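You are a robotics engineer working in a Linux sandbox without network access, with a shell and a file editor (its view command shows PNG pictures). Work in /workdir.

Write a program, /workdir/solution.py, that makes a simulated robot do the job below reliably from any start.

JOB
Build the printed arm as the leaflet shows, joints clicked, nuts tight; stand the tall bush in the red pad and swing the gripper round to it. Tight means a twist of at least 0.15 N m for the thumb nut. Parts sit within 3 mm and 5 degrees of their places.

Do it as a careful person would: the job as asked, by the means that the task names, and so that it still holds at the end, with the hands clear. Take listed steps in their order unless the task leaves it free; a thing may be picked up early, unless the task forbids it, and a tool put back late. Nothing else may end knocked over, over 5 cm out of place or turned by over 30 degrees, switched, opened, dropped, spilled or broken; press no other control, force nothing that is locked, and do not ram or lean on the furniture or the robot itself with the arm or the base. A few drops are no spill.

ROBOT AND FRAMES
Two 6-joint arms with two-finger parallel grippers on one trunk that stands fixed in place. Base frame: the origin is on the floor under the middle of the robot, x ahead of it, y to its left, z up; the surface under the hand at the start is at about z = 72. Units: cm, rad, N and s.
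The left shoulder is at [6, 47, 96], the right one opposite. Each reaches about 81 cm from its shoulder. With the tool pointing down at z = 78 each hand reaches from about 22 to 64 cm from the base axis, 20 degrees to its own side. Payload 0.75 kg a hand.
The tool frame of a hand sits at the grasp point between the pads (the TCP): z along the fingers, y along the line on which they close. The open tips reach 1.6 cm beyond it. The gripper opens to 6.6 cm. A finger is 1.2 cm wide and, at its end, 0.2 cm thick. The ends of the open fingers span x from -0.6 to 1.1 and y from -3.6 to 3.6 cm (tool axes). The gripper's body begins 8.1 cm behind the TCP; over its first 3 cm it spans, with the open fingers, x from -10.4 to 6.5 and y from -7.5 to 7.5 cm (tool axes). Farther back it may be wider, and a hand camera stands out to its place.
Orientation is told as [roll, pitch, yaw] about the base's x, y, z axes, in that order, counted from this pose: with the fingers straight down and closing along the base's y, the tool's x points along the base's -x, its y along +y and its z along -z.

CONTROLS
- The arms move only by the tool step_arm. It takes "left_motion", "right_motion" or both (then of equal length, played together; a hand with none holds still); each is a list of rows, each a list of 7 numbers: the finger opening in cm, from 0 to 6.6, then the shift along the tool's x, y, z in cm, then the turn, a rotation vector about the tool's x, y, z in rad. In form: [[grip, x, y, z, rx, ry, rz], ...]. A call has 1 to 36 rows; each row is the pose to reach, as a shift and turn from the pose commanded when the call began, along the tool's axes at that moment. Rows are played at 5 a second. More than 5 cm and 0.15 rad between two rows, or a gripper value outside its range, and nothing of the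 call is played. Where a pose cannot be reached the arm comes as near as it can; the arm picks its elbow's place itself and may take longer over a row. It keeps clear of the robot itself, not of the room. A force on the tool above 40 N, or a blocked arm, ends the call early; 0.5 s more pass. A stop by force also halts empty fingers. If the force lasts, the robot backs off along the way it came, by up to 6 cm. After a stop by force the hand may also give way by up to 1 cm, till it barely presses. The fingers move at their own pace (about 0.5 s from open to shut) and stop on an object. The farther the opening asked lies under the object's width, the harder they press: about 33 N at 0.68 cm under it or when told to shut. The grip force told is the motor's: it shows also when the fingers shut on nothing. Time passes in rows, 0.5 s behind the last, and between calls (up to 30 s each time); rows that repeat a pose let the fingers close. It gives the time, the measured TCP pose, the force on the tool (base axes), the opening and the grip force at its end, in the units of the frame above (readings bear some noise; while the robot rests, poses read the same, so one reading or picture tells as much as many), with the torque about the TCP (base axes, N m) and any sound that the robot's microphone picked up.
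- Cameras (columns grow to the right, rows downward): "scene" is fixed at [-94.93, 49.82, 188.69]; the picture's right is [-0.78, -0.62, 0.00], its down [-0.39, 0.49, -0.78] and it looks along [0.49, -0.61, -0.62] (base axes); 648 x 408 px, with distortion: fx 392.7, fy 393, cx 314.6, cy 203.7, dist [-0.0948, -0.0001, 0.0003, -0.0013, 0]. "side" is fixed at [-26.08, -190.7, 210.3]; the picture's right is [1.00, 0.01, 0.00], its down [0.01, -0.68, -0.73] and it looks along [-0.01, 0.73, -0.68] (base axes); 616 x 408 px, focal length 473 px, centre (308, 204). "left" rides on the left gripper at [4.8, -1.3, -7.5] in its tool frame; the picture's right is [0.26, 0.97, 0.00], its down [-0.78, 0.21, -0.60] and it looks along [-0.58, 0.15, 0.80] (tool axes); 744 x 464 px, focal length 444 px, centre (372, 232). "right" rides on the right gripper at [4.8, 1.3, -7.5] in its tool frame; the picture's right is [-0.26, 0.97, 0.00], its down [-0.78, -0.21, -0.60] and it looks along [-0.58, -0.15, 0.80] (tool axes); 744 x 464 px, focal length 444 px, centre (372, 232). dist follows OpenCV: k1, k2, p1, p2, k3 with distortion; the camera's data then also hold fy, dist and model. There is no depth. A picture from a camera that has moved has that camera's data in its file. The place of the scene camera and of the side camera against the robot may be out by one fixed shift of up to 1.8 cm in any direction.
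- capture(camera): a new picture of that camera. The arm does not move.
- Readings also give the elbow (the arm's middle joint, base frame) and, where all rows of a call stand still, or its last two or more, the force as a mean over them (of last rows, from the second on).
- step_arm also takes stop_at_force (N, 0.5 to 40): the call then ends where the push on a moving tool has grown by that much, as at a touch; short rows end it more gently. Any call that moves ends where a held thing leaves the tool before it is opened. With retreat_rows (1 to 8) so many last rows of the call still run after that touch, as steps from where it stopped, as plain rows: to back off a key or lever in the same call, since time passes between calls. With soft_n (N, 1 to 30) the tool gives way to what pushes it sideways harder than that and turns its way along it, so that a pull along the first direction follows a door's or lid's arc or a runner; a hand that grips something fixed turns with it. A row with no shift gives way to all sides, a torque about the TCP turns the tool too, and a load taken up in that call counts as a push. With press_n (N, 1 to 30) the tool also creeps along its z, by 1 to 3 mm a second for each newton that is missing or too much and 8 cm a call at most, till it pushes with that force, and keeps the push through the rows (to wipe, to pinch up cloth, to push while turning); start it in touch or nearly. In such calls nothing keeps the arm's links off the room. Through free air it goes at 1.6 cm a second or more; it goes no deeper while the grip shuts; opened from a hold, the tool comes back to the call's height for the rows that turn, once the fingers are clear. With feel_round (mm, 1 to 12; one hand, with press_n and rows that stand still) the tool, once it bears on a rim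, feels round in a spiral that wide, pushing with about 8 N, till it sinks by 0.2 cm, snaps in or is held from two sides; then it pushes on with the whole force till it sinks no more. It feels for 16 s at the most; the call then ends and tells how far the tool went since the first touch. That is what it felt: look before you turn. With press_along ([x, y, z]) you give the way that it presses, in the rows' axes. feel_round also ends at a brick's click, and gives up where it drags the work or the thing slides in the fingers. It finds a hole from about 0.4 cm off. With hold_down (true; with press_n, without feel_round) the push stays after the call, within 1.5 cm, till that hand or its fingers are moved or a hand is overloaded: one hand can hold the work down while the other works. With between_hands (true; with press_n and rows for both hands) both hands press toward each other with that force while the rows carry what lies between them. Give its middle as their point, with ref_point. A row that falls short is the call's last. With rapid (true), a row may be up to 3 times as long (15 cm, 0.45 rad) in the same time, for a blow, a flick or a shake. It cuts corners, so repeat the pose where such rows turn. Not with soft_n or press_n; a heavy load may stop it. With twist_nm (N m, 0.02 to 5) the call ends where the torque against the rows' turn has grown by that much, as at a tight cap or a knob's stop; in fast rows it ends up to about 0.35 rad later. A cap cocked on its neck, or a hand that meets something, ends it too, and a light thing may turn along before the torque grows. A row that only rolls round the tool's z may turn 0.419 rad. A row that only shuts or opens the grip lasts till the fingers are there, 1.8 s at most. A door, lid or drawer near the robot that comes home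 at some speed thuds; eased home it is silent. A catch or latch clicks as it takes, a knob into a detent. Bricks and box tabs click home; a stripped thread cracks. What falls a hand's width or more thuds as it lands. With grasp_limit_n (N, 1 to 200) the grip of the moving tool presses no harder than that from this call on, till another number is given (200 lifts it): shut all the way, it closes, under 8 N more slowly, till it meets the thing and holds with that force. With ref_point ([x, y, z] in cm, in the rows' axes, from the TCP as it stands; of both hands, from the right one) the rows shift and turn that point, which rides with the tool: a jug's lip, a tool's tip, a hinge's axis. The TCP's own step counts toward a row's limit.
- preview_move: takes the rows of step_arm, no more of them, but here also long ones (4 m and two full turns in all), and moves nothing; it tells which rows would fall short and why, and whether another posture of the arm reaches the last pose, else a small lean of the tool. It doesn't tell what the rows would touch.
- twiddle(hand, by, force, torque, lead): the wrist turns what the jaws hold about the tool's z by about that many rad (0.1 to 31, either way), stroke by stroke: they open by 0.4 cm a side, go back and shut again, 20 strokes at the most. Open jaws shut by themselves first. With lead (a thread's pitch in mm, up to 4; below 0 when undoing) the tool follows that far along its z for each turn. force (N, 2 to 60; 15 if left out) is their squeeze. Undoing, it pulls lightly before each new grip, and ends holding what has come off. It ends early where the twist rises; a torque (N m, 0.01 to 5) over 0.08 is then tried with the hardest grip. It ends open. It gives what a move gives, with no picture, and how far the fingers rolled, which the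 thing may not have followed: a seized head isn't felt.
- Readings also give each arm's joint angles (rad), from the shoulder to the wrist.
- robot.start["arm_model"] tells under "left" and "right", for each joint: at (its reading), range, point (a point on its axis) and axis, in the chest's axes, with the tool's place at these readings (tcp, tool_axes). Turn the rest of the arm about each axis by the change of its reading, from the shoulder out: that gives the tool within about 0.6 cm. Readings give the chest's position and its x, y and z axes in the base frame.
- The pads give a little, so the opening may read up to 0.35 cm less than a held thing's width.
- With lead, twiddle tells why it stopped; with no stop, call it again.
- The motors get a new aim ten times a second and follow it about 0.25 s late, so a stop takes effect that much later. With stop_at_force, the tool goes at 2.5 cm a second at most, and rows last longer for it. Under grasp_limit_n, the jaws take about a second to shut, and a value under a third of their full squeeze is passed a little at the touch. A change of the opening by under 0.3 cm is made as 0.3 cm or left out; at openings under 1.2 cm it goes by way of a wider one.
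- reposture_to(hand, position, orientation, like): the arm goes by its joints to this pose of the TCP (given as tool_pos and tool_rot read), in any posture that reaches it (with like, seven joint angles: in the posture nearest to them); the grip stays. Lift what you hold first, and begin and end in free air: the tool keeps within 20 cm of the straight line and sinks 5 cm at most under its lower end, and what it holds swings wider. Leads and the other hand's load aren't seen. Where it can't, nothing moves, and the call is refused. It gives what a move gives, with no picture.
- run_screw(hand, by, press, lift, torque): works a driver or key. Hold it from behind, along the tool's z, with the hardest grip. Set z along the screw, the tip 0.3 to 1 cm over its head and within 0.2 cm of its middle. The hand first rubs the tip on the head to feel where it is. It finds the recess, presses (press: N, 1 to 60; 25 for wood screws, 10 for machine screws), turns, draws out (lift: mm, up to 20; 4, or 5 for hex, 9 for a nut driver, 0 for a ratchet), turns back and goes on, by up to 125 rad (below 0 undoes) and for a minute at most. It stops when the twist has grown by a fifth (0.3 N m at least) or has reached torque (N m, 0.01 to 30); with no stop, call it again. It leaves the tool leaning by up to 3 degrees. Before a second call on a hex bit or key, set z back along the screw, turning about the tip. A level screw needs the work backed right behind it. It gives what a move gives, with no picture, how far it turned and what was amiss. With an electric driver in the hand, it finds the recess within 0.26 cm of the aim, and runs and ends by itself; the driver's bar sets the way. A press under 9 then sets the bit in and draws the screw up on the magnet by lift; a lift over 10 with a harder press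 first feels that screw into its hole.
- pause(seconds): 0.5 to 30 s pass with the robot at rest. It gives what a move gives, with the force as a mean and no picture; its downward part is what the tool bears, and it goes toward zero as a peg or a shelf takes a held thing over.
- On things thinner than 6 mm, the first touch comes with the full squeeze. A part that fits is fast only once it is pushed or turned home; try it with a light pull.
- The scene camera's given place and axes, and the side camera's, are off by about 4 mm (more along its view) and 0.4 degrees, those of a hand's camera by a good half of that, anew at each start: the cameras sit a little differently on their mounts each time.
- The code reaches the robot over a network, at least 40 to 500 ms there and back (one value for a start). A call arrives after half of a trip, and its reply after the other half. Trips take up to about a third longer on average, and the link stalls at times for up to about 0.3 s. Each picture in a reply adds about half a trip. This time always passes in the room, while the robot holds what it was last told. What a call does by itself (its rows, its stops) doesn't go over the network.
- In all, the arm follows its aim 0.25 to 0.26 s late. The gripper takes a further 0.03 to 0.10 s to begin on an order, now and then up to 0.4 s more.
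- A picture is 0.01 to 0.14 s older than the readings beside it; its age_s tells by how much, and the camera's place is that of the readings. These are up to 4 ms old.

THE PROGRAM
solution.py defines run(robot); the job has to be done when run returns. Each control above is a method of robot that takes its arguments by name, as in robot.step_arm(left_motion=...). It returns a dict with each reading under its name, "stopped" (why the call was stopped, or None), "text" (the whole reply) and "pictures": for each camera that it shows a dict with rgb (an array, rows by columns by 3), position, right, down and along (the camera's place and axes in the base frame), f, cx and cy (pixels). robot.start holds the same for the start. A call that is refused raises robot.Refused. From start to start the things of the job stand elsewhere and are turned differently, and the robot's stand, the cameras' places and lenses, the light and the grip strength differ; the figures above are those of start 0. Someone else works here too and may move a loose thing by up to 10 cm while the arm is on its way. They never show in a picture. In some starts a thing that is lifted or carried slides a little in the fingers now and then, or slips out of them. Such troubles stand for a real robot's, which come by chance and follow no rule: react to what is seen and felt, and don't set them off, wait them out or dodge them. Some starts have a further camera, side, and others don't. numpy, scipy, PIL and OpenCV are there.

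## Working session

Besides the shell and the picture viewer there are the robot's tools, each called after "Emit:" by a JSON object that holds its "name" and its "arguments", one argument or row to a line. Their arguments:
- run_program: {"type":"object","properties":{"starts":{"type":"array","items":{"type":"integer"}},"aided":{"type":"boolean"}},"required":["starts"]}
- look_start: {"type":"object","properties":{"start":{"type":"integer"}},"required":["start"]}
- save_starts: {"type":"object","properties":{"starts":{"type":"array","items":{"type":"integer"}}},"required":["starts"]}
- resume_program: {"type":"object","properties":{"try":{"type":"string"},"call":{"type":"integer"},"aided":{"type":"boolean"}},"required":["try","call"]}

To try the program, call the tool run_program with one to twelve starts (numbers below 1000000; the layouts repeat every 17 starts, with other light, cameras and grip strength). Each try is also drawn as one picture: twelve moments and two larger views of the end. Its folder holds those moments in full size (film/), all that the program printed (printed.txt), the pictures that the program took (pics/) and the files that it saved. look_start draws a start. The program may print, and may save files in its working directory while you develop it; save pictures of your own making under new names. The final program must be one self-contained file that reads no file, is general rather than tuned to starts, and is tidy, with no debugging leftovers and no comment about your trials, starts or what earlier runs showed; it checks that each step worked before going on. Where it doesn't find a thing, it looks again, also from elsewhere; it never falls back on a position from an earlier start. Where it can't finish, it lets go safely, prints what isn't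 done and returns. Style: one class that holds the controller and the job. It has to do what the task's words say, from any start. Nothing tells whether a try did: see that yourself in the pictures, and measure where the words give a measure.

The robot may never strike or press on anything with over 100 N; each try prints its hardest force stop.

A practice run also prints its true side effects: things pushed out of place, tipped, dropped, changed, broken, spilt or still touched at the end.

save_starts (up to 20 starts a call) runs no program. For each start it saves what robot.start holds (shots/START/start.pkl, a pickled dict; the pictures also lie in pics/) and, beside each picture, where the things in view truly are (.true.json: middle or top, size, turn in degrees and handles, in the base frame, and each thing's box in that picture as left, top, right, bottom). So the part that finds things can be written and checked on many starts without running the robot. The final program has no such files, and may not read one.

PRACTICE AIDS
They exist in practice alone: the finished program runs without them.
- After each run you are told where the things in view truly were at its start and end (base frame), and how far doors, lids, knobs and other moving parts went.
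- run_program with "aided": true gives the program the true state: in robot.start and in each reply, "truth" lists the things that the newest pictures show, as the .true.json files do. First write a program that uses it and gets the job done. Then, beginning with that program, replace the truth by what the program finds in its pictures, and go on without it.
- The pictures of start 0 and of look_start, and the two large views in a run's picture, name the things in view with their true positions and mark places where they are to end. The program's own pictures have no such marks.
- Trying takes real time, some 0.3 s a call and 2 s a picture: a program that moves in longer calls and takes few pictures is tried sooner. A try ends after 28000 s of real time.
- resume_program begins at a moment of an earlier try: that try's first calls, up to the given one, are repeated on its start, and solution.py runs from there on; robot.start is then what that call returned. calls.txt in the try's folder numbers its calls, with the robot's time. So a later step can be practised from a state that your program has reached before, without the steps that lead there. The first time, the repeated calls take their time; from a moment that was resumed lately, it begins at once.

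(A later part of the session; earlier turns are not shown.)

```bash
cd /workdir && sed -n 261,479p src/p6.py; cat dev/harness.py dev/main.py
```

```text
            self.jostle(task, 0.5)
            if firm == 2 or beyond > 1.5 * PITCH:
                break
            self.sweep(hand, poses()[end::-1], rest, None, 1.8, NUT_OPENING)
            rest = (rest + arm.rest) / 2
            off = carry(self.pose(hand), PINCH) - carry(poses()[0], PINCH)
            astray = norm(off) > 0.35 or not end
            self.trace2(task, "back %s firm %d" % ((10 * off).round(1), firm))
            if astray:
                self.glide(hand, shift(z=2) @ self.pose(hand))
        self.glide(hand, shift(z=3) @ self.pose(hand), grip=NUT_OPENING)
        if helper:
            self.leave_column(helper)
        self.loosen(name, [0, 0, 0.1, 0, 0, 0])
        for clamped in ("clamp", "motor") if task.parent == "bracket" else ():
            self.put(clamped, "bracket", self.nodes[clamped].seat, [0.04, 0.04, 0.05, 0.015, 0.015, 0.015])
        self.watch(task)
        self.trace2(task, "looked")
        return (firm == 2 or beyond > 1.5 * PITCH) and self.miss(task)[2] < 0.12

    # -------------------------------------------------------------- swinging the arm

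    def swung(self, angle, pose):
        """A pose, turned about the hub's axis."""
        return self.pose("hub") @ turn(angle * Z) @ inverse(self.pose("hub")) @ pose

    def column_grips(self, hand):
        """The ways in which a hand can hold the column, with their costs and the tool's poses."""
        grasps = [grasp for grasp in grasps_of("column") if grasp.width > 2 and grasp.tilt > 0.9]
        tools = np.array([self.pose("column") @ grasp.pose for grasp in grasps])
        obstacles = self.obstacles(["column"])
        costs = self.ease_at_work(hand, tools, 5.0, obstacles, tools @ shift(z=-APPROACH)) + self.ease(hand, tools, 5.0, obstacles, 0.2, 0.15) / 4
        return [Record(hand=hand, grasp=grasp, tool=tool, cost=cost) for grasp, tool, cost in zip(grasps, tools, costs) if cost < np.inf]

    def take_column(self, grip):
        self.make_way(grip.hand, [grip.tool, grip.tool @ shift(z=-APPROACH)])
        self.travel(grip.hand, grip.tool @ shift(z=-APPROACH), grip.grasp.opening)
        self.watch(Record(name="column", parent="foot"), [grip.hand])
        self.close_on(grip.hand, "column", grip.grasp)
        self.swivel(0, 0.03)

    def leave_column(self, grip):
        self.grip(grip.hand, grip.grasp.opening)
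        self.glide(grip.hand, self.pose(grip.hand) @ shift(z=-APPROACH))
        self.swivel(0, 0.02)

    def turning_grip(self, angle):
        """The grip on the column that turns it farthest toward an angle; its span tells how far."""
        fixed = self.obstacles([name for name in self.things() if self.borne(name)])
        grips, angles = self.column_grips("left") + self.column_grips("right"), np.sign(angle) * np.arange(0, abs(angle) + 0.15, 0.07)
        for grip in grips:
            costs = self.ease(grip.hand, [self.swung(share, grip.tool) for share in angles], 5.0, fixed, 0.5, 0.15)
            grip.span = abs(angles[np.argmax(np.r_[costs[1:], np.inf] == np.inf)])
        if not grips:
            raise RuntimeError("no way to turn the hub")
        return min(grips, key=lambda grip: grip.cost - 20 * grip.span)

    def swing(self, to_go, tolerance, sight=()):
        """Turns the hub by the column till no angle is left to go; sight is what the other camera watches."""
        for _ in range(6):
            grip = self.turning_grip(to_go())
            hand, left = grip.hand, grip.span
            task = Record(hand=hand, name="column", parent="foot", seat=self.between("foot", "column"), eyes=[hand])
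            self.trace2(task, "swing %s %.1f w%.1f t%.0f r%.0f span %.0f go %.1f" % (hand, grip.cost, grip.grasp.width, np.degrees(grip.grasp.tilt), grip.grasp.roll, np.degrees(left), np.degrees(to_go())))
            self.travel(OTHER[hand], parked(OTHER[hand]))
            self.take_column(grip)
            for _ in range(10):
                if sight and abs(to_go()) < 0.15 and len(task.eyes) == 1:
                    self.post(task, *sight)
                self.watch(task)
                if abs(to_go()) < tolerance / 2 or left < 0.02:
                    break
                angle, before = np.clip(to_go() - 0.1 * np.sign(to_go()) * (abs(to_go()) > 0.2), -left, left), self.pose(hand)
                self.glide(hand, self.swung(angle, before))
                turned = twist_of(self.pose(hand) @ inverse(before))[5]
                left -= turned * np.sign(angle)
                self.swivel(turned, 0.015 + 0.05 * abs(turned))
                self.trace2(task, "swung %.1f %.1f go %.1f" % tuple(np.degrees([angle, turned, to_go()])))
            self.leave_column(grip)
            self.watch(task)
            self.trace2(task, "swing left %.1f" % np.degrees(to_go()))
            if abs(to_go()) < tolerance:
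                return True
        return False

    def bush_angle(self):
        """How far the hub has to turn to bring the middle of the gripper to the bush."""
        middle = np.mean([carry(self.between("hub", name), [0, -5.5, 0.6]) for name in ("finger 1", "finger 2")], 0)
        return wrap(bearing(self.between("hub", "bush")[:3, 3]) - bearing(middle))

    # -------------------------------------------------------------- the job

    def spare(self, kind_):
        return [name for name in self.things() if kind_of(name) == kind_ and self.loose(name)]

    def plan(self, step):
        """The best way toward a step: straight to the seat, to a spot on the table from which that
        can be done, or through the other hand."""
        names, grasps = self.spare(step.kind), grasps_of(step.kind)
        seating, turns = {}, {}
        for hand in self.arms:
            seating[hand], turns[hand] = self.seat_costs(hand, names[0], self.pose(step.parent) @ step.seat, step.free)
        picking = {(hand, name): self.pick_costs(hand, name, [self.pose(name)])[0] for hand, name in product(self.arms, names)}
        costs = {(hand, name): cost + seating[hand] for (hand, name), cost in picking.items()}
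        hand, name = min(costs, key=lambda key: costs[key].min())
        best = Record(cost=costs[hand, name].min(), name=name, holds=[(hand, np.argmin(costs[hand, name]), None)])
        if best.cost > min(cost.min() for cost in picking.values()) + min(cost.min() for cost in seating.values()) + REGRASP:
            name = min(picking, key=lambda key: picking[key].min())[1]
            best = min(best, self.plan_aside(name, seating), key=lambda way: way.cost)
        for giver, passes in product(self.arms, (1, 2)) if best.cost == np.inf else ():
            best = min(best, self.plan_passing(name, giver, passes, picking[giver, name], seating), key=lambda way: way.cost)
        if best.cost == np.inf:
            raise RuntimeError(f"no way to hold the {step.kind}")
        best.hand, n, _ = best.holds[-1]
        best.holds = [(hand, grasps[n], pose) for hand, n, pose in best.holds]
        return Record(**{**vars(step), "seat": step.seat @ turns[best.hand][n], **vars(best)})

    def meeting(self, name, grasps):
        """The cost and the best pose of a thing for both hands to hold it at once."""
        left, right = grasps["left"].pose, grasps["right"].pose
        across = unit(right[:3, 2] - left[:3, 2])
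        ahead = unit(np.cross(across, np.cross(left[:3, 2] + 0.01 * left[:3, 0], across)))
        inward = inverse(frame(ahead, across, np.cross(ahead, across), (left[:3, 3] + right[:3, 3]) / 2))
        poses = np.array([shift(x, 0, z) @ turn(yaw * Z) @ turn(pitch * Y) @ inward
                          for (x, z), yaw, pitch in product(((33, 84), (36, 92), (40, 100)), (-0.5, 0, 0.5), np.arange(-3, 3.2, 0.45))])
        body, obstacles = self.nodes[name].kind.body, self.obstacles([name])
        costs = sum(self.ease(hand, poses @ grasp.pose @ shift(z=-back), OPEN, obstacles, spare=0.15) / 2
                    for hand, grasp in grasps.items() for back in (0, APPROACH)) + 0.05 * (poses[:, 2, 3] - 84)
        for grasp in grasps.values():
            lever = np.cross(body.centre - carry(grasp.pose, PINCH), grasp.pose[:3, 1])
            costs += np.abs(poses[:, 2, :3] @ lever)
        costs[np.min([gaps(body, inverse(place) @ poses, other, 3) for other, place in obstacles], 0) < 2.5] = np.inf
        return costs.min(), poses[np.argmin(costs)]

    def plan_passing(self, name, giver, passes, picking, seating):
        """The best way to pass a thing once or twice between the hands on its way to its seat."""
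        grasps, hands = grasps_of(kind_of(name)), [giver, OTHER[giver], giver][:passes + 1]
        stages = [picking, np.array([0.5 * grasp.cost + 0.5 * grasp.tilt for grasp in grasps])][:passes] + [seating[hands[-1]]]
        choices = [np.argsort(costs)[:np.sum(costs < np.inf)] for costs in stages]
        choices[0], choices[-1] = thin(choices[0], 24 // passes), thin(choices[-1], 24 // passes)
        total, best = sum(np.ix_(*[costs[which] for costs, which in zip(stages, choices)])), Record(cost=np.inf)
        for n in range(passes if total.size else 0):
            pair = [[grasps[m] for m in which] for which in choices[n:n + 2]]
            room = apart(*pair) if hands[n] == "left" else apart(*pair[::-1]).T
            crowding = np.where(room > 0, 0.3 / (room + 0.2), np.inf)
            total = total + crowding.reshape([1] * n + list(room.shape) + [1] * (passes - n - 1))
        meeting = lru_cache(None)(lambda left, right: self.meeting(name, {"left": grasps[left], "right": grasps[right]}))
        for flat in thin(np.argsort(total, None)[:min(200, np.sum(total < np.inf))], 24):
            chosen = [which[n] for which, n in zip(choices, np.unravel_index(flat, total.shape))]
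            meetings = [meeting(*chosen[n:n + 2][::1 if hands[n] == "left" else -1]) for n in range(passes)]
            cost = total.flat[flat] + sum(cost + REGRASP for cost, _ in meetings)
            if cost < best.cost:
                best = Record(cost=cost, name=name, holds=list(zip(hands, chosen, [None] + [pose for _, pose in meetings])))
        return best

    def free_spots(self, name):
        """Poses on the table at which a thing lies well clear of all others."""
        sort, obstacles = self.nodes[name].kind, self.obstacles([name])
        middle = shift(*-sort.body.centre * [1, 1, 0]) @ sort.rests[0]
        yaws = [0] if sort.round else np.arange(12) * PI / 6
        poses = np.array([shift(x, y, TABLE) @ turn(yaw * Z) @ middle for x, y, yaw in product(range(30, 51, 5), range(-28, 22, 6), yaws)])
        room = np.min([gaps(sort.body, inverse(place) @ poses, body, 3) for body, place in obstacles], 0)
        return poses[room > 2.5]

    def plan_aside(self, name, seating):
        """The best way to move a thing to a spot from which it can be taken to its seat."""
        spots = self.free_spots(name)
        onward, best = np.full(len(spots), np.inf), Record(cost=np.inf)
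        for hand, costs in seating.items():
            which = [n for n in np.argsort(costs)[:12:2] if costs[n] < np.inf]
            onward = np.minimum(onward, np.min(self.pick_costs(hand, name, spots, which) + costs[which], 1, initial=np.inf))
        for hand in self.arms:
            picking = self.pick_costs(hand, name, [self.pose(name)])[0]
            which, good = np.argsort(picking)[:12], np.argsort(onward)[:60]
            costs = self.pick_costs(hand, name, spots[good], which) + picking[which] + onward[good, None]
            if costs.min(initial=np.inf) < best.cost:
                spot, n = np.unravel_index(np.argmin(costs), costs.shape)
                best = Record(cost=costs.min(), name=name, holds=[(hand, which[n], None)], parent="table",
                              seat=shift(z=-TABLE) @ spots[good[spot]], free=0.3, push=2)
        return best

    def lay(self, task):
        """Carries a held thing to a spot on the table and leaves it there."""
        task.eyes, self.snaps = [task.hand], 0
        self.bring(task)
        self.lower(task, 0.1, patience=2)
        self.press(task, task.push)
        self.release(task)

    def fetch(self, step):
        """Takes up a part for a step and carries it on: to its seat, or to a better spot on the table."""
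        self.survey([name for name in NAMES if kind_of(name) == step.kind])
        task = self.plan(step)
        self.trace2(task, "plan %s to %s %.1f %s" % (task.name, task.parent, task.cost, " ".join("%s w%.1f t%.0f r%.0f %s" % (h, g.width, np.degrees(g.tilt), g.roll, "" if p is None else p[:3, 3].round()) for h, g, p in task.holds)))
        for hand, task.grasp, pose in task.holds:
            self.pick(hand, task.name, task.grasp) if pose is None else self.take_over(hand, task.name, task.grasp, pose)
        self.trace2(task, "picked")
        return task

    def mount(self, step):
        if step.kind in ("black nut", "upper arm", "forearm") and self.hub_angle() < -0.07:
            self.swing(lambda: -self.hub_angle(), 0.04)
        for _ in range(6):
            try:
                task = self.fetch(step)
                if task.parent != "table":
                    if not self.insert(task):
                        raise RuntimeError(f"the {step.kind} doesn't go on")
                    break
                self.lay(task)
            except Setback as setback:
                self.trace3(setback)
                if self.held("left") or self.held("right"):
                    raise
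        else:
            raise RuntimeError(f"the {step.kind} couldn't be picked up")
        self.release(task)
        if "nut" in step.kind and not self.tighten(task):
            raise RuntimeError(f"the {step.kind} isn't tight")

# ---------------------------------------------------------------- dev harness
import pickle, time, os, json, traceback
np.set_printoptions(linewidth=200, suppress=True, precision=2)
class Proxy:
    def __init__(s, robot): s.r=robot; s.n=0; s.t=0; s.start=robot.start; s.Refused=robot.Refused; s.b=None; s.truth=None
    def __getattr__(s, name):
        f=getattr(s.r,name)
        def call(**k):
            s.n+=1; r=f(**k); s.t=r.get('t',s.t)
            if r.get('truth'): s.truth=r['truth']
            extra=[l for l in r['text'].split('\n') if l and not l.startswith(('left_','right_','t:','chest','left joints','right joints','stops so far'))]
            if extra and (name!='capture' or 'heard' in r['text']): s.b.log('   !',name,' | '.join(extra)[:300],[k for k in r if not k.startswith(('left','right')) and k not in('t','text','pictures','stopped','truth','chest position','chest axes')])
            return r
        return call
def overlay(view,results,S=1):
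    im=cv2.resize(np.clip(view.rgb,0,255).astype(np.uint8)[:,:,::-1].copy(),None,fx=S,fy=S,interpolation=cv2.INTER_CUBIC)
    for name,r in results:
        if r is None: continue
        px,n,_=edge_terms(view,r.pose,r.edges); o,w=match(view,px,n,1.0)
        for p,ww in zip(px,w): cv2.circle(im,tuple(np.round(((p+.5)*S-.5)*16).astype(int)),14,(255,0,255) if ww>.25 else (0,255,255),-1,cv2.LINE_AA,4)
        cv2.putText(im,'%s %.2f'%(name,r.score),tuple((np.clip(px.mean(0),[0,12],[650,460])*S).astype(int)),0,0.5,(0,0,255),1,cv2.LINE_AA)
    return im
_view_of=view_of
def view_of(p):
    v=_view_of(p); v.rgb=np.asarray(p['rgb']); v.res=[]; return v
class Dev(ArmBuilder):
    def log(s,*a):
        with open('log.txt','a') as f: print('%d %.0f'%(s.robot.n,s.robot.t),*a,file=f)
    def report(s,view,name,r):
        if r is not None and (not name.endswith('?') or r.taken): view.res.append((name,r))
    def snap(s,hand):
        s.flush(); v=super().snap(hand); v.n=s.robot.n; s.last=v; return v
    def flush(s):
        v=getattr(s,'last',None); s.last=None
        if v is not None and v.res:
            os.makedirs('ov',exist_ok=True); cv2.imwrite('ov/%04d.jpg'%v.n,overlay(v,v.res,2),[1,88])
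            with open('fits.txt','a') as f: print(v.n,v.hand,'; '.join('%s %.2f n%d sc%.1f su%.1f'%(n,r.score,len(r.edges),r.scatter,r.surprise) for n,r in v.res),file=f)
    def save(s,tag=''):
        s.flush(); d={k:v for k,v in s.__dict__.items() if k not in('robot','last')}
        d['nodes']={n:Record(**{**v.__dict__,'kind':bool(v.kind)}) for n,v in s.nodes.items()}
        d['arms']={n:Record(**{**a.__dict__,'view':Record(centre=a.view.centre,focus=a.view.focus,size=a.view.size)}) for n,a in s.arms.items()}
        os.makedirs('ck',exist_ok=True); pickle.dump(d,open('ck/%d.pkl'%s.robot.n,'wb')); s.log('CHECKPOINT',tag)
def dev_builder(robot):
    P=Proxy(robot); cfg=open('/workdir/dev/resume.txt').read().split()
    if cfg and robot.start.get('t',1)>0:
        b=Dev.__new__(Dev); b.__dict__.update(pickle.load(open('/workdir/runs/%s/ck/%s.pkl'%tuple(cfg[:2]),'rb'))); b.robot=P; P.n=int(cfg[1])
        for n,v in b.nodes.items(): v.kind=KINDS[kind_of(n)] if v.kind else None
        b.resumed=True
    else: b=Dev(P); b.resumed=False
    P.b=b
    return b
def _play(s,hand,poses,grip=None,touching=False,**o):
    before=s.arms[hand].joints; r=ArmBuilder.play(s,hand,poses,grip,touching,**o)
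    with open('leads.txt','a') as f: print(json.dumps([s.robot.n,hand,bool(touching),len(s.load(hand)),len(poses),list(s.arms[hand].joints),list(s.arms[hand].joints-before),list(s.lead(hand)),list(s.arms[hand].rest)]),file=f)
    return r
Dev.play=_play
def _trace(s,hand,left,side): s.log('     adv %.1f'%(left*10),side*10,'rest',(s.arms[hand].rest*1000).round(0))
Dev.trace=_trace

def _tru(b,near):
    t=min(b.robot.truth,key=lambda t:norm(np.subtract(t['centre'],near))) if b.robot.truth else None
    return '' if not t else '%s y%s t%s'%(t['centre'],t.get('yaw'),t.get('tilt'))
def _trace2(s,task,tag,r=None):
    extra=''
    if r: extra='F %s'%np.round(r[task.hand+'_force'])
    elif tag in('above','looked','released','leaning'): extra='sd %s hub %.1f %s'%((np.sqrt(np.diag(s.doubt_between(task.parent,task.name)))*[10,10,10,57,57,57]).round(1),np.degrees(twist_of(inverse(HUB_START)@s.between('stand','hub'))[5]),_tru(s,carry(s.pose(task.name),s.nodes[task.name].kind.body.centre)))
    if tag=='picked': extra='open %.2f inhand %s'%(s.arms[task.hand].opening,(twist_of(task.grasp.pose@s.between(task.hand,task.name))*[10,10,10,57,57,57]).round(1))
    if tag.startswith('back'): extra=_tru(s,s.pose(task.name)[:3,3])
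    m='' if tag.startswith(('plan','picked')) else (s.miss(task)*[10,10,10,57,57,57]).round(1)
    s.log(' ',tag,m,extra)
    if tag in('picked','released'): s.task=task; s.phase=tag; s.save(tag+' '+task.name)
Dev.trace2=_trace2
def _trace3(s,e): s.log('  SETBACK',e)
Dev.trace3=_trace3
def run(robot):
    b=dev_builder(robot); t0=time.time()
    cfg=dict(l.split('=') for l in open('/workdir/dev/cfg.txt').read().split())
    try:
        if not b.resumed: b.survey(NAMES,True); b.done=0; b.phase=None; b.save('survey')
        b.snaps=0
        for n in ('clamp','motor'):
            if b.nodes[n].parent=='bracket' and not hasattr(b.nodes[n],'seat'):
                b.nodes[n].seat=min((s.seat@t for s in STEPS for t in twins(n) if s.kind==n),key=lambda S:norm(S-b.between('bracket',n)))
                if b.done>8: b.put(n,'bracket',b.nodes[n].seat,[0.04, 0.04, 0.05, 0.015, 0.015, 0.015])
        if not hasattr(b,'done'): b.done=1; b.phase=None
        if b.phase=='picked' and b.task.parent=='table': b.lay(b.task)
        elif b.phase and b.task.parent!='table':
            task=b.task
            if b.phase=='picked':
                assert b.insert(task); b.release(task)
            if 'nut' in task.name: assert b.tighten(task)
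            b.done+=1
        while b.done<int(cfg.get('till',16)):
            if b.done not in eval(cfg.get('skip','()')): b.mount(STEPS[b.done])
            b.done+=1; b.phase=None; b.save('step %d real %.0f'%(b.done,time.time()-t0))
        if b.done==16: b.swing(b.bush_angle,0.015,('bush','finger 1','finger 2')); [b.travel(h,parked(h)) for h in b.arms]
    except Exception: b.log(traceback.format_exc()[-900:])
    b.flush()
```

```bash
cd /workdir && ls runs | tail -5; head -3 runs/036*/calls.txt; head -5 runs/036*/log.txt runs/037*/log.txt; cat dev/lg.sh; grep -n "finger" runs/035_start11/log.txt | head; W=150 dev/lg.sh runs/035_start11 1866 1910 | head -60
```

```text
035_start9
036_start7
037_start11
037_start12
037_start8
1 3.2 s step_arm
2 4.5 s step_arm
3 5.7 s step_arm
==> runs/037_start11/log.txt <==
26 65   plan finger 1 to body 2.7 right w1.6 t0 r0   
30 71      adv 17.3 [-1.82 -0.29  0.  ] rest [ 1. -8. -2. -6. -2.  7.]
31 73      adv 14.6 [-2.63  0.14  0.  ] rest [ 3. -8.  0. -7.  2.  9.]
32 74      adv 10.3 [-0.62  0.66 -0.  ] rest [  5. -12.   1.  -9.   2.   8.]
33 76      adv 7.8 [ 0.93 -0.29 -0.  ] rest [  3. -11.   1.  -8.  -5.   5.]

==> runs/037_start12/log.txt <==
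26 51   plan finger 1 to body 2.7 right w1.6 t0 r0   
30 56      adv 16.4 [-0.71 -1.99  0.  ] rest [  1. -11.  -1.  -5.  -2.   4.]
31 57      adv 13.9 [-0.38 -1.34  0.  ] rest [ -2. -10.   0.   2.  -3.  -2.]
32 58      adv 12.8 [-1.87 -2.07  0.  ] rest [-5. -7.  3.  7. -2. -6.]
33 59      adv 9.5 [-1.76  0.02 -0.  ] rest [-1. -8.  3.  2.  1. -2.]

==> runs/037_start8/log.txt <==
26 51   plan finger 2 to body 2.7 right w1.6 t0 r0   
30 56      adv 17.3 [ 1.21 -0.9   0.  ] rest [-2. -6. -6. -3. -1. -1.]
31 58      adv 13.8 [ 0.19 -0.33  0.  ] rest [-0. -7. -6. -7.  2.  3.]
32 59      adv 10.7 [ 0.75  0.31 -0.  ] rest [-0. -7. -6. -9. -1.  3.]
33 60      adv 7.5 [ 0.36  0.64 -0.  ] rest [  2.  -9.  -4. -12.  -5.   6.]
#!/bin/bash
# brief log of a run: lg.sh dir [from call] [to call]
awk -v a=${2:-0} -v b=${3:-99999} '($1+0>=a && $1+0<=b) || /Error/' runs/$1/log.txt | grep -v "adv \|  bear \|lowered\|  end \|  back \|CHECKPOINT [pr]\|^  File\|^    " | sed 's/sd \[[^]]*\] //; s/  */ /g' | cut -c1-${W:-150}
1100:1853 3243   plan finger 1 to body 3.1 right w1.6 t28 r0   
1109:1866 3265 CHECKPOINT picked finger 1
1146:1908 3326 CHECKPOINT released finger 1
1149:1908 3326   plan finger 2 to body 3.2 right w1.6 t28 r0   
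1158:1921 3350 CHECKPOINT picked finger 2
1205:1979 3441   SETBACK the jaws missed the fingerhead: cannot open 'runs/036*/log.txt' for reading: No such file or directory
awk: fatal: cannot open file `runs/runs/035_start11/log.txt' for reading: No such file or directory
```

```bash
cd /workdir && grep -n "meet" runs/035_start*/log.txt | cut -c1-260 | head -8; grep -h "CHECKPOINT step" runs/035_start11/log.txt; cat dev/t24.py dev/t24b.py dev/t31.py dev/t46.py dev/sub.py
```

```text
runs/035_start6/log.txt:354:641 1066    ! step_arm right hand out of reach, approached as far as the arm can: row 11 (row 11: the arm would meet the other arm; short by 0.7 cm and 0.07 rad) []
runs/035_start6/log.txt:356:642 1067    ! step_arm right hand out of reach, approached as far as the arm can: row 1 (row 1: the arm would meet the other arm; short by 1.1 cm and 0.0 rad) []
runs/035_start6/log.txt:358:643 1068    ! step_arm right hand out of reach, approached as far as the arm can: row 1 (row 1: the arm would meet the other arm; short by 1.5 cm and 0.0 rad) []
runs/035_start6/log.txt:360:644 1070    ! step_arm right hand out of reach, approached as far as the arm can: row 1 (row 1: the arm would meet the other arm; short by 1.2 cm and 0.0 rad) []
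runs/035_start6/log.txt:362:645 1071    ! step_arm right hand out of reach, approached as far as the arm can: row 1 (row 1: the arm would meet the other arm; short by 1.2 cm and 0.0 rad) []
runs/035_start6/log.txt:364:646 1072    ! step_arm right hand out of reach, approached as far as the arm can: row 1 (row 1: the arm would meet the other arm; short by 1.3 cm and 0.0 rad) []
85 159 CHECKPOINT step 1 real 192
324 587 CHECKPOINT step 2 real 528
529 984 CHECKPOINT step 3 real 861
567 1047 CHECKPOINT step 4 real 912
645 1184 CHECKPOINT step 5 real 1018
723 1321 CHECKPOINT step 6 real 1149
782 1439 CHECKPOINT step 7 real 1246
1162 2068 CHECKPOINT step 8 real 2135
1532 2706 CHECKPOINT step 9 real 2837
1705 2993 CHECKPOINT step 10 real 3090
1762 3082 CHECKPOINT step 11 real 3158
1805 3158 CHECKPOINT step 12 real 3210
1853 3243 CHECKPOINT step 13 real 3285
1908 3326 CHECKPOINT step 14 real 3364
# planner feasibility on true layouts
from t22 import *
def world(k):
    st=pickle.load(open('/workdir/shots/%d/start.pkl'%k,'rb')); b=ArmBuilder(Fake(st)); T=truth(k); seen=[]
    hub=HUBS[k]
    def put(n,x,y,yaw,origin=False):
        s=KINDS[kind_of(n)]; P=turn(np.radians(yaw)*Z)@s.rests[0]; c=carry(P,s.body.centre)*(not origin)
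        b.add(n,'table',shift(x-c[0],y-c[1])@P,np.zeros(6),s)
    put('stand',*hub,-90,True); b.add('hub','stand',HUB_START,np.zeros(6),KINDS['hub']); put('leaflet',*LEAF.get(k,(hub[0]+14,-25,-92)),True)
    for n in NAMES:
        for t in T:
            if t['name']==TN.get(kind_of(n)) and not any(norm(np.subtract(t['centre'],c))<.5 for c in seen) and n not in b.nodes:
                seen.append(t['centre']); put(n,*t['centre'][:2],t['yaw'])
    return b
HUBS={k:(52.5,0.5) for k in range(17)}; HUBS.update({7:(57.5,.5),9:(57.5,.5),11:(57.5,.5),14:(52.5,-4.5),16:(52.5,-4.5)})
LEAF={7:(78,-19,-90),8:(66.8,-17,-101),9:(76.6,-17,-86),10:(67.3,-18.5,-86),11:(72.6,-22,-100),12:(67.3,-25,-94),13:(63.8,-22.5,-91),14:(64.9,-22.5,-93),15:(68.2,-28.6,-80),16:(67.2,-27,-100)}
if __name__=='__main__':
  for kd in HANDLES: print(kd,len(grasps_of(kd)),end='; ')
  for k in map(int,sys.argv[1:]):
    b=world(k); used=[]; out=[]; t=time.time()
    for kd,par,seat,free in [(s.kind,s.parent,s.seat,s.free) for s in STEPS]:
        ns=[n for n in b.things() if kind_of(n)==kd and n not in used]
        if not ns: continue
        n=ns[0]; used.append(n); S=b.pose(par)@seat; G=grasps_of(kd); s=kd+':'
        for h in('left','right'):
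            pc=b.pick_costs(h,n,b.pose(n)); sc,_=b.seat_costs(h,n,S,free); i=np.argmin(pc+sc)
            s+=' %s %.1f/%.1f/%.1f'%(h[0],pc.min(),sc.min(),(pc+sc)[i])+('(w%.1f t%d r%d)'%(G[i].width,np.degrees(G[i].tilt),G[i].roll) if (pc+sc)[i]<np.inf else '')
        out.append(s); b.put(n,par,seat,np.zeros(6))
    print('\n',k,'%.0fs'%(time.time()-t),' | '.join(out).replace('inf','-'))
from t24 import *
import os
only=[a for a in sys.argv[1:] if not a.isdigit()]
for k in map(int,[a for a in sys.argv[1:] if a.isdigit()]):
    b=world(k); out=[]; t=time.time()
    for s in STEPS:
        if not b.spare(s.kind): continue
        b.nodes['hub'].local=HUB_START@turn(-HUB_RANGE*Z*(s.kind in os.environ.get('FAR','').split(',')))
        txt=s.kind+':'; name=b.spare(s.kind)[0]
        if not only or s.kind in only:
          try:
            for i in range(3):
                T=b.plan(s); name=T.name; txt+=' %.1f'%T.cost+''.join('%s(w%.1f t%d r%d%s)'%(h[0],g.width,np.degrees(g.tilt),g.roll,'' if p is None else ' @%d'%p[2,3]) for h,g,p in T.holds)
                if T.parent!='table': break
                txt+='->[%.0f %.0f %.0f]'%(*T.seat[:2,3],np.degrees(bearing(T.seat[:3,0]))); b.put(name,'table',T.seat,np.zeros(6))
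          except RuntimeError as e: txt+=' FAIL'
          if 'nut' in s.kind:
            try: h,tl,az=b.strokes_for(name,(b.pose(s.parent)@s.seat)[:3,3]); txt+=' {%s t%d %d..%d}'%(h[0],np.degrees(tl),*np.degrees(az[[0,-1]]))
            except RuntimeError: txt+=' {NONE}'
          out.append(txt)
        b.put(name,s.parent,s.seat,np.zeros(6))
    print(k,'%.0fs'%(time.time()-t),' | '.join(out))
from off import *
import pickle
def load(f):
    b=ArmBuilder.__new__(ArmBuilder); b.__dict__.update(pickle.load(open(f,'rb')))
    for n,v in b.nodes.items(): v.kind=KINDS[kind_of(n)] if v.kind else None
    return b
if __name__=='__main__':
  for f in('149','160'):
    b=load('/workdir/runs/018_start0/ck/%s.pkl'%f)
    G=b.between('brass nut 1','left'); c=carry(G,jaws(2.1).corners); print(c[np.argsort(c[:,2])[:4]].round(2),np.degrees(np.arccos(-G[2,2])))
    print(b.miss('brass nut 1','foot',shift(-3.7,0,1.2)).round(3), b.pose('brass nut 1')[:3,3],b.pose('foot')[:3,3], b.pose('left')[:3,2])
from t31 import *
for run,ck in (('035_start0',661),('035_start9',693)):
    b=load('/workdir/runs/%s/ck/%d.pkl'%(run,ck)); s=STEPS[5]; G=grasps_of('motor')
    print(run,'hub',np.degrees(b.hub_angle()).round(1),b.pose('motor')[:3,3].round(1),[b.bend(h,STRETCHED).round(2) for h in b.arms])
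    for h in b.arms:
        sc,_=b.seat_costs(h,'motor',b.pose('bracket')@s.seat,s.free); pc=b.pick_costs(h,'motor',[b.pose('motor')])[0]
        print(h,'seat',[(i,round(sc[i],1),int(np.degrees(G[i].tilt)),int(G[i].roll)) for i in np.argsort(sc)[:5] if sc[i]<np.inf],np.isfinite(sc).sum(),'pick',np.isfinite(pc).sum(),pc.min().round(1))
def sub(f,a,b,n=1):
    f='/workdir/src/%s.py'%f if '/' not in f else f
    p=open(f).read(); assert p.count(a)>=1,(f,a); open(f,'w').write(p.replace(a,b) if n==0 else p.replace(a,b,n))
def cut(f,a,b,new):
    f='/workdir/src/%s.py'%f if '/' not in f else f
    p=open(f).read(); i=p.index(a); j=p.index(b,i) if b else len(p); open(f,'w').write(p[:i]+new+p[j:])
```

```bash
cd /workdir && sed -n 1110,1204p runs/035_start11/log.txt | grep -v "adv " | cut -c1-150 | sed 's/  */ /g' | head -64; sed -n 345,356p runs/035_start6/log.txt | cut -c1-200
```

```text
1877 3284 above [-0.5 0.3 17.4 0.1 0. 0. ] sd [0.2 0.2 0.2 0.3 0.4 0.3] hub 0.9 [52.7, -13.2, 76.8] y-74.0 t90
1881 3291 lowered [ 0.2 -0.7 7.2 -0.2 0.2 -0.1] 
1882 3292 bear 2 [ 1.2 0.3 5.3 -0.2 -0.1 0.5] F [-6. -4. -2.]
1883 3294 bear 2 [ 1. 0.6 4.3 -0.3 -0.1 0.4] F [-10. -7. 0.]
1884 3295 bear 2 [ 1. 0.7 4.1 -0.3 -0.2 0.4] F [-9. -6. 2.]
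1885 3296 bear 5 [ 1.1 0.5 3.2 -0.3 -0.1 0.3] F [-10. -4. -0.]
1886 3297 bear 5 [ 1.2 0.5 3. -0.3 -0.1 0.3] F [-13. -7. 1.]
1887 3299 bear 10 [ 1.5 0.7 1.8 -0.3 -0.2 0.5] F [-13. -5. -2.]
1888 3300 bear 10 [ 1.5 0.6 1.1 -0.2 -0.1 0.4] F [-17. -9. 0.]
1889 3301 bear 10 [ 1.5 0.6 0.8 -0.1 -0.1 0.4] F [-16. -8. -0.]
1892 3303 looked [ 0.1 0.1 1.2 -0.5 -0.4 0.8] sd [0.2 0.3 0.2 0.3 0.5 0.3] hub 1.4 [54.4, -12.9, 76.8] y-74.0 t90
1893 3307 bear 10 [ 0.9 0.4 0.5 -0.6 -0.3 0.5] F [-16. -7. -0.]
1894 3308 bear 10 [ 1.1 0.5 0.3 -0.5 -0.3 0.6] F [-18. -10. 0.]
1895 3310 bear 15 [ 1.2 0.3 -0.4 -0.6 -0.1 0.4] F [-20. -8. -5.]
1896 3310 bear 15 [ 1.3 0.4 -0.7 -0.5 -0.2 0.4] F [-20. -10. -5.]
1897 3312 bear 20 [ 1.7 0.5 -1.5 -0.5 -0.2 0.2] F [-24. -9. -6.]
1898 3313 bear 20 [ 1.6 0.4 -1.7 -0.5 -0.2 0.2] F [-28. -12. -5.]
1899 3315 ! step_arm heard: pop ['heard', 'stops so far']
1899 3315 bear 25 [ 5.5 5.1 -6.9 0.4 -0.7 0.3] F [-21. -6. -5.]
1900 3316 ! step_arm heard: pop ['heard', 'stops so far']
1900 3316 bear 25 [ 11.9 13.1 -16.8 1.6 -1.3 0.5] F [-26. -11. -3.]
1901 3318 ! step_arm heard: snap | stopped in row 4 (right hand): the force on the tool passed its limit at 40 N (the readings are from after the s
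1901 3318 bear 25 [ 8.6 8.7 -20. 0.4 -1.1 0.5] F [-4. -1. -0.]
1904 3319 looked [ 6.5 5.1 -17.3 1.2 -0.4 -0.2] sd [1.2 0.5 2.7 0.4 1.3 0.4] hub 1.4 [56.3, -13.0, 77.1] y-74.0 t93
1908 3326 released [ 7.5 5. -17. 1.4 0. -0.2] sd [0.9 0.7 0.7 0.6 1.3 1.1] hub 0.9 [54.3, -12.1, 76.3] y-73.0 t89
1908 3326 CHECKPOINT released finger 1
1908 3326 score 0.24 [ 7.5 5. -17. 1.4 0. -0.2] 
1908 3326 CHECKPOINT step 14 real 3364
1908 3326 plan finger 2 to body 3.2 right w1.6 t28 r0 
1921 3350 picked open 1.48 inhand [-0.1 -0.3 0.3 0.2 0.1 -0.2]
1921 3350 CHECKPOINT picked finger 2
1932 3370 above [ 0.7 -0.5 18.4 0.1 -0.3 -0.2] sd [0.6 0.5 0.5 0.4 0.6 0.5] hub 1.3 [51.7, -9.4, 77.2] y-74.0 t91
1937 3379 lowered [ 0.8 -0.6 7.3 -0.1 0.1 -0. ] 
1938 3381 bear 2 [ 1. 1.3 4.7 -0.1 -0.4 -0.1] F [-7. -7. 1.]
1939 3382 bear 2 [ 0.8 2.8 3. 0. -0.4 -0. ] F [-8. -7. 0.]
1940 3383 bear 2 [-0.5 4.6 0.6 0.2 -0.4 0.1] F [-10. -7. 2.]
1941 3384 bear 2 [-0.5 5. -1.1 0.1 -0.3 0.1] F [-12. -9. 4.]
1942 3386 bear 2 [-0.9 3.8 -2.4 -0. -0.3 0.1] F [-13. -10. 4.]
1943 3387 bear 2 [-1. 3.7 -2.6 -0. -0.2 0. ] F [-13. -10. 4.]
1944 3388 bear 5 [-0.3 4. -3.8 -0.1 -0.2 0. ] F [-14. -9. 4.]
1945 3389 bear 5 [-0.7 3.8 -4.4 0. -0.2 -0. ] F [-16. -11. 5.]
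1946 3390 bear 5 [-0.7 4. -4.9 0.1 -0.1 0.2] F [-16. -10. 4.]
1947 3392 bear 10 [ 0.9 10. -11.9 0.8 -0.5 -0.1] F [-14. -8. 3.]
1948 3394 bear 10 [ 0.7 9.3 -15.4 0.8 -1. -0.6] F [-25. -14. 6.]
1949 3395 bear 10 [ 0.3 8.2 -17.2 0.6 -0.9 -0.6] F [-30. -18. 7.]
1950 3396 bear 10 [ -0.2 7.3 -18.7 0.6 -0.9 -0.6] F [-32. -20. 7.]
1951 3398 bear 10 [ -0.5 7.1 -19.1 0.5 -0.8 -0.5] F [-32. -20. 8.]
1954 3400 looked [ -2.1 5.2 -20.4 0.2 0.5 -0.6] sd [0.7 0.8 0.8 1.8 0.8 0.7] hub 0.2 [53.8, -8.4, 78.1] y-75.0 t69
1955 3406 bear 10 [ -2.7 5.6 -20.3 0.1 0.1 -0.6] F [-26. -14. 6.]
1956 3408 bear 15 [ -1.7 6.9 -22.1 0.2 -0.4 -0.4] F [-28. -16. 5.]
1957 3409 bear 15 [ -1.5 7.8 -23.6 0.5 -0.7 -0.6] F [-32. -17. 6.]
1958 3410 bear 15 [ -1.9 8.2 -24.4 0.6 -0.7 -0.6] F [-33. -17. 5.]
1959 3411 bear 15 [ -2.2 8.2 -25.3 0.7 -0.8 -0.7] F [-33. -18. 5.]
1960 3412 ! step_arm stopped in row 1 (right hand): the force on the tool passed its limit at 40 N (the readings are from after the stop); the comm
1960 3412 bear 15 [ -8.8 7.1 -23.1 0.5 -0.3 -0.8] F [-2. 1. -0.]
1963 3414 looked [-10.2 6.5 -22.6 0.1 0.3 -0.5] sd [0.7 1. 0.9 2.5 1. 0.9] hub -0.1 [53.3, -7.8, 78.4] y-75.0 t61
631 1050   bear 2 [ 0.6  0.7  1.5 -0.1 -0.4 -0. ] F [ 10. -17.   9.]
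632 1052   bear 5 [ 0.6  0.9  1.2  0.1 -0.7 -0.1] F [-3. 10.  9.]
633 1054    ! step_arm heard: snap ['heard']
633 1054   bear 10 [-0.1  0.9 -0.1 -0.1 -0.3 -0.3] F [ 5. -7. 15.]
636 1056   looked [ 0.2  0.4  0.1 -0.2 -0.1 -0. ] sd [0.7 0.3 0.6 0.3 0.4 0.4] hub 0.0 [53.0, 0.6, 97.0] y-75.0 t0
640 1060   released [ 0.1  0.4 -0.1 -0.2 -0.   0. ] sd [0.6 0.3 0.5 0.3 0.4 0.3] hub 0.1 [53.0, 0.6, 97.0] y-75.0 t0
640 1060 CHECKPOINT released bracket
640 1060   score 0.62 [ 0.1  0.4 -0.1 -0.2 -0.   0. ] 
640 1060 CHECKPOINT step 5 real 901
641 1066    ! step_arm right hand out of reach, approached as far as the arm can: row 11 (row 11: the arm would meet the other arm; short by 0.7 cm and 0.07 rad) []
641 1066   SETBACK the right arm didn't get where it was sent
642 1067    ! step_arm right hand out of reach, approached as far as the arm can: row 1 (row 1: the arm would meet the other arm; short by 1.1 cm and 0.0 rad) []
```

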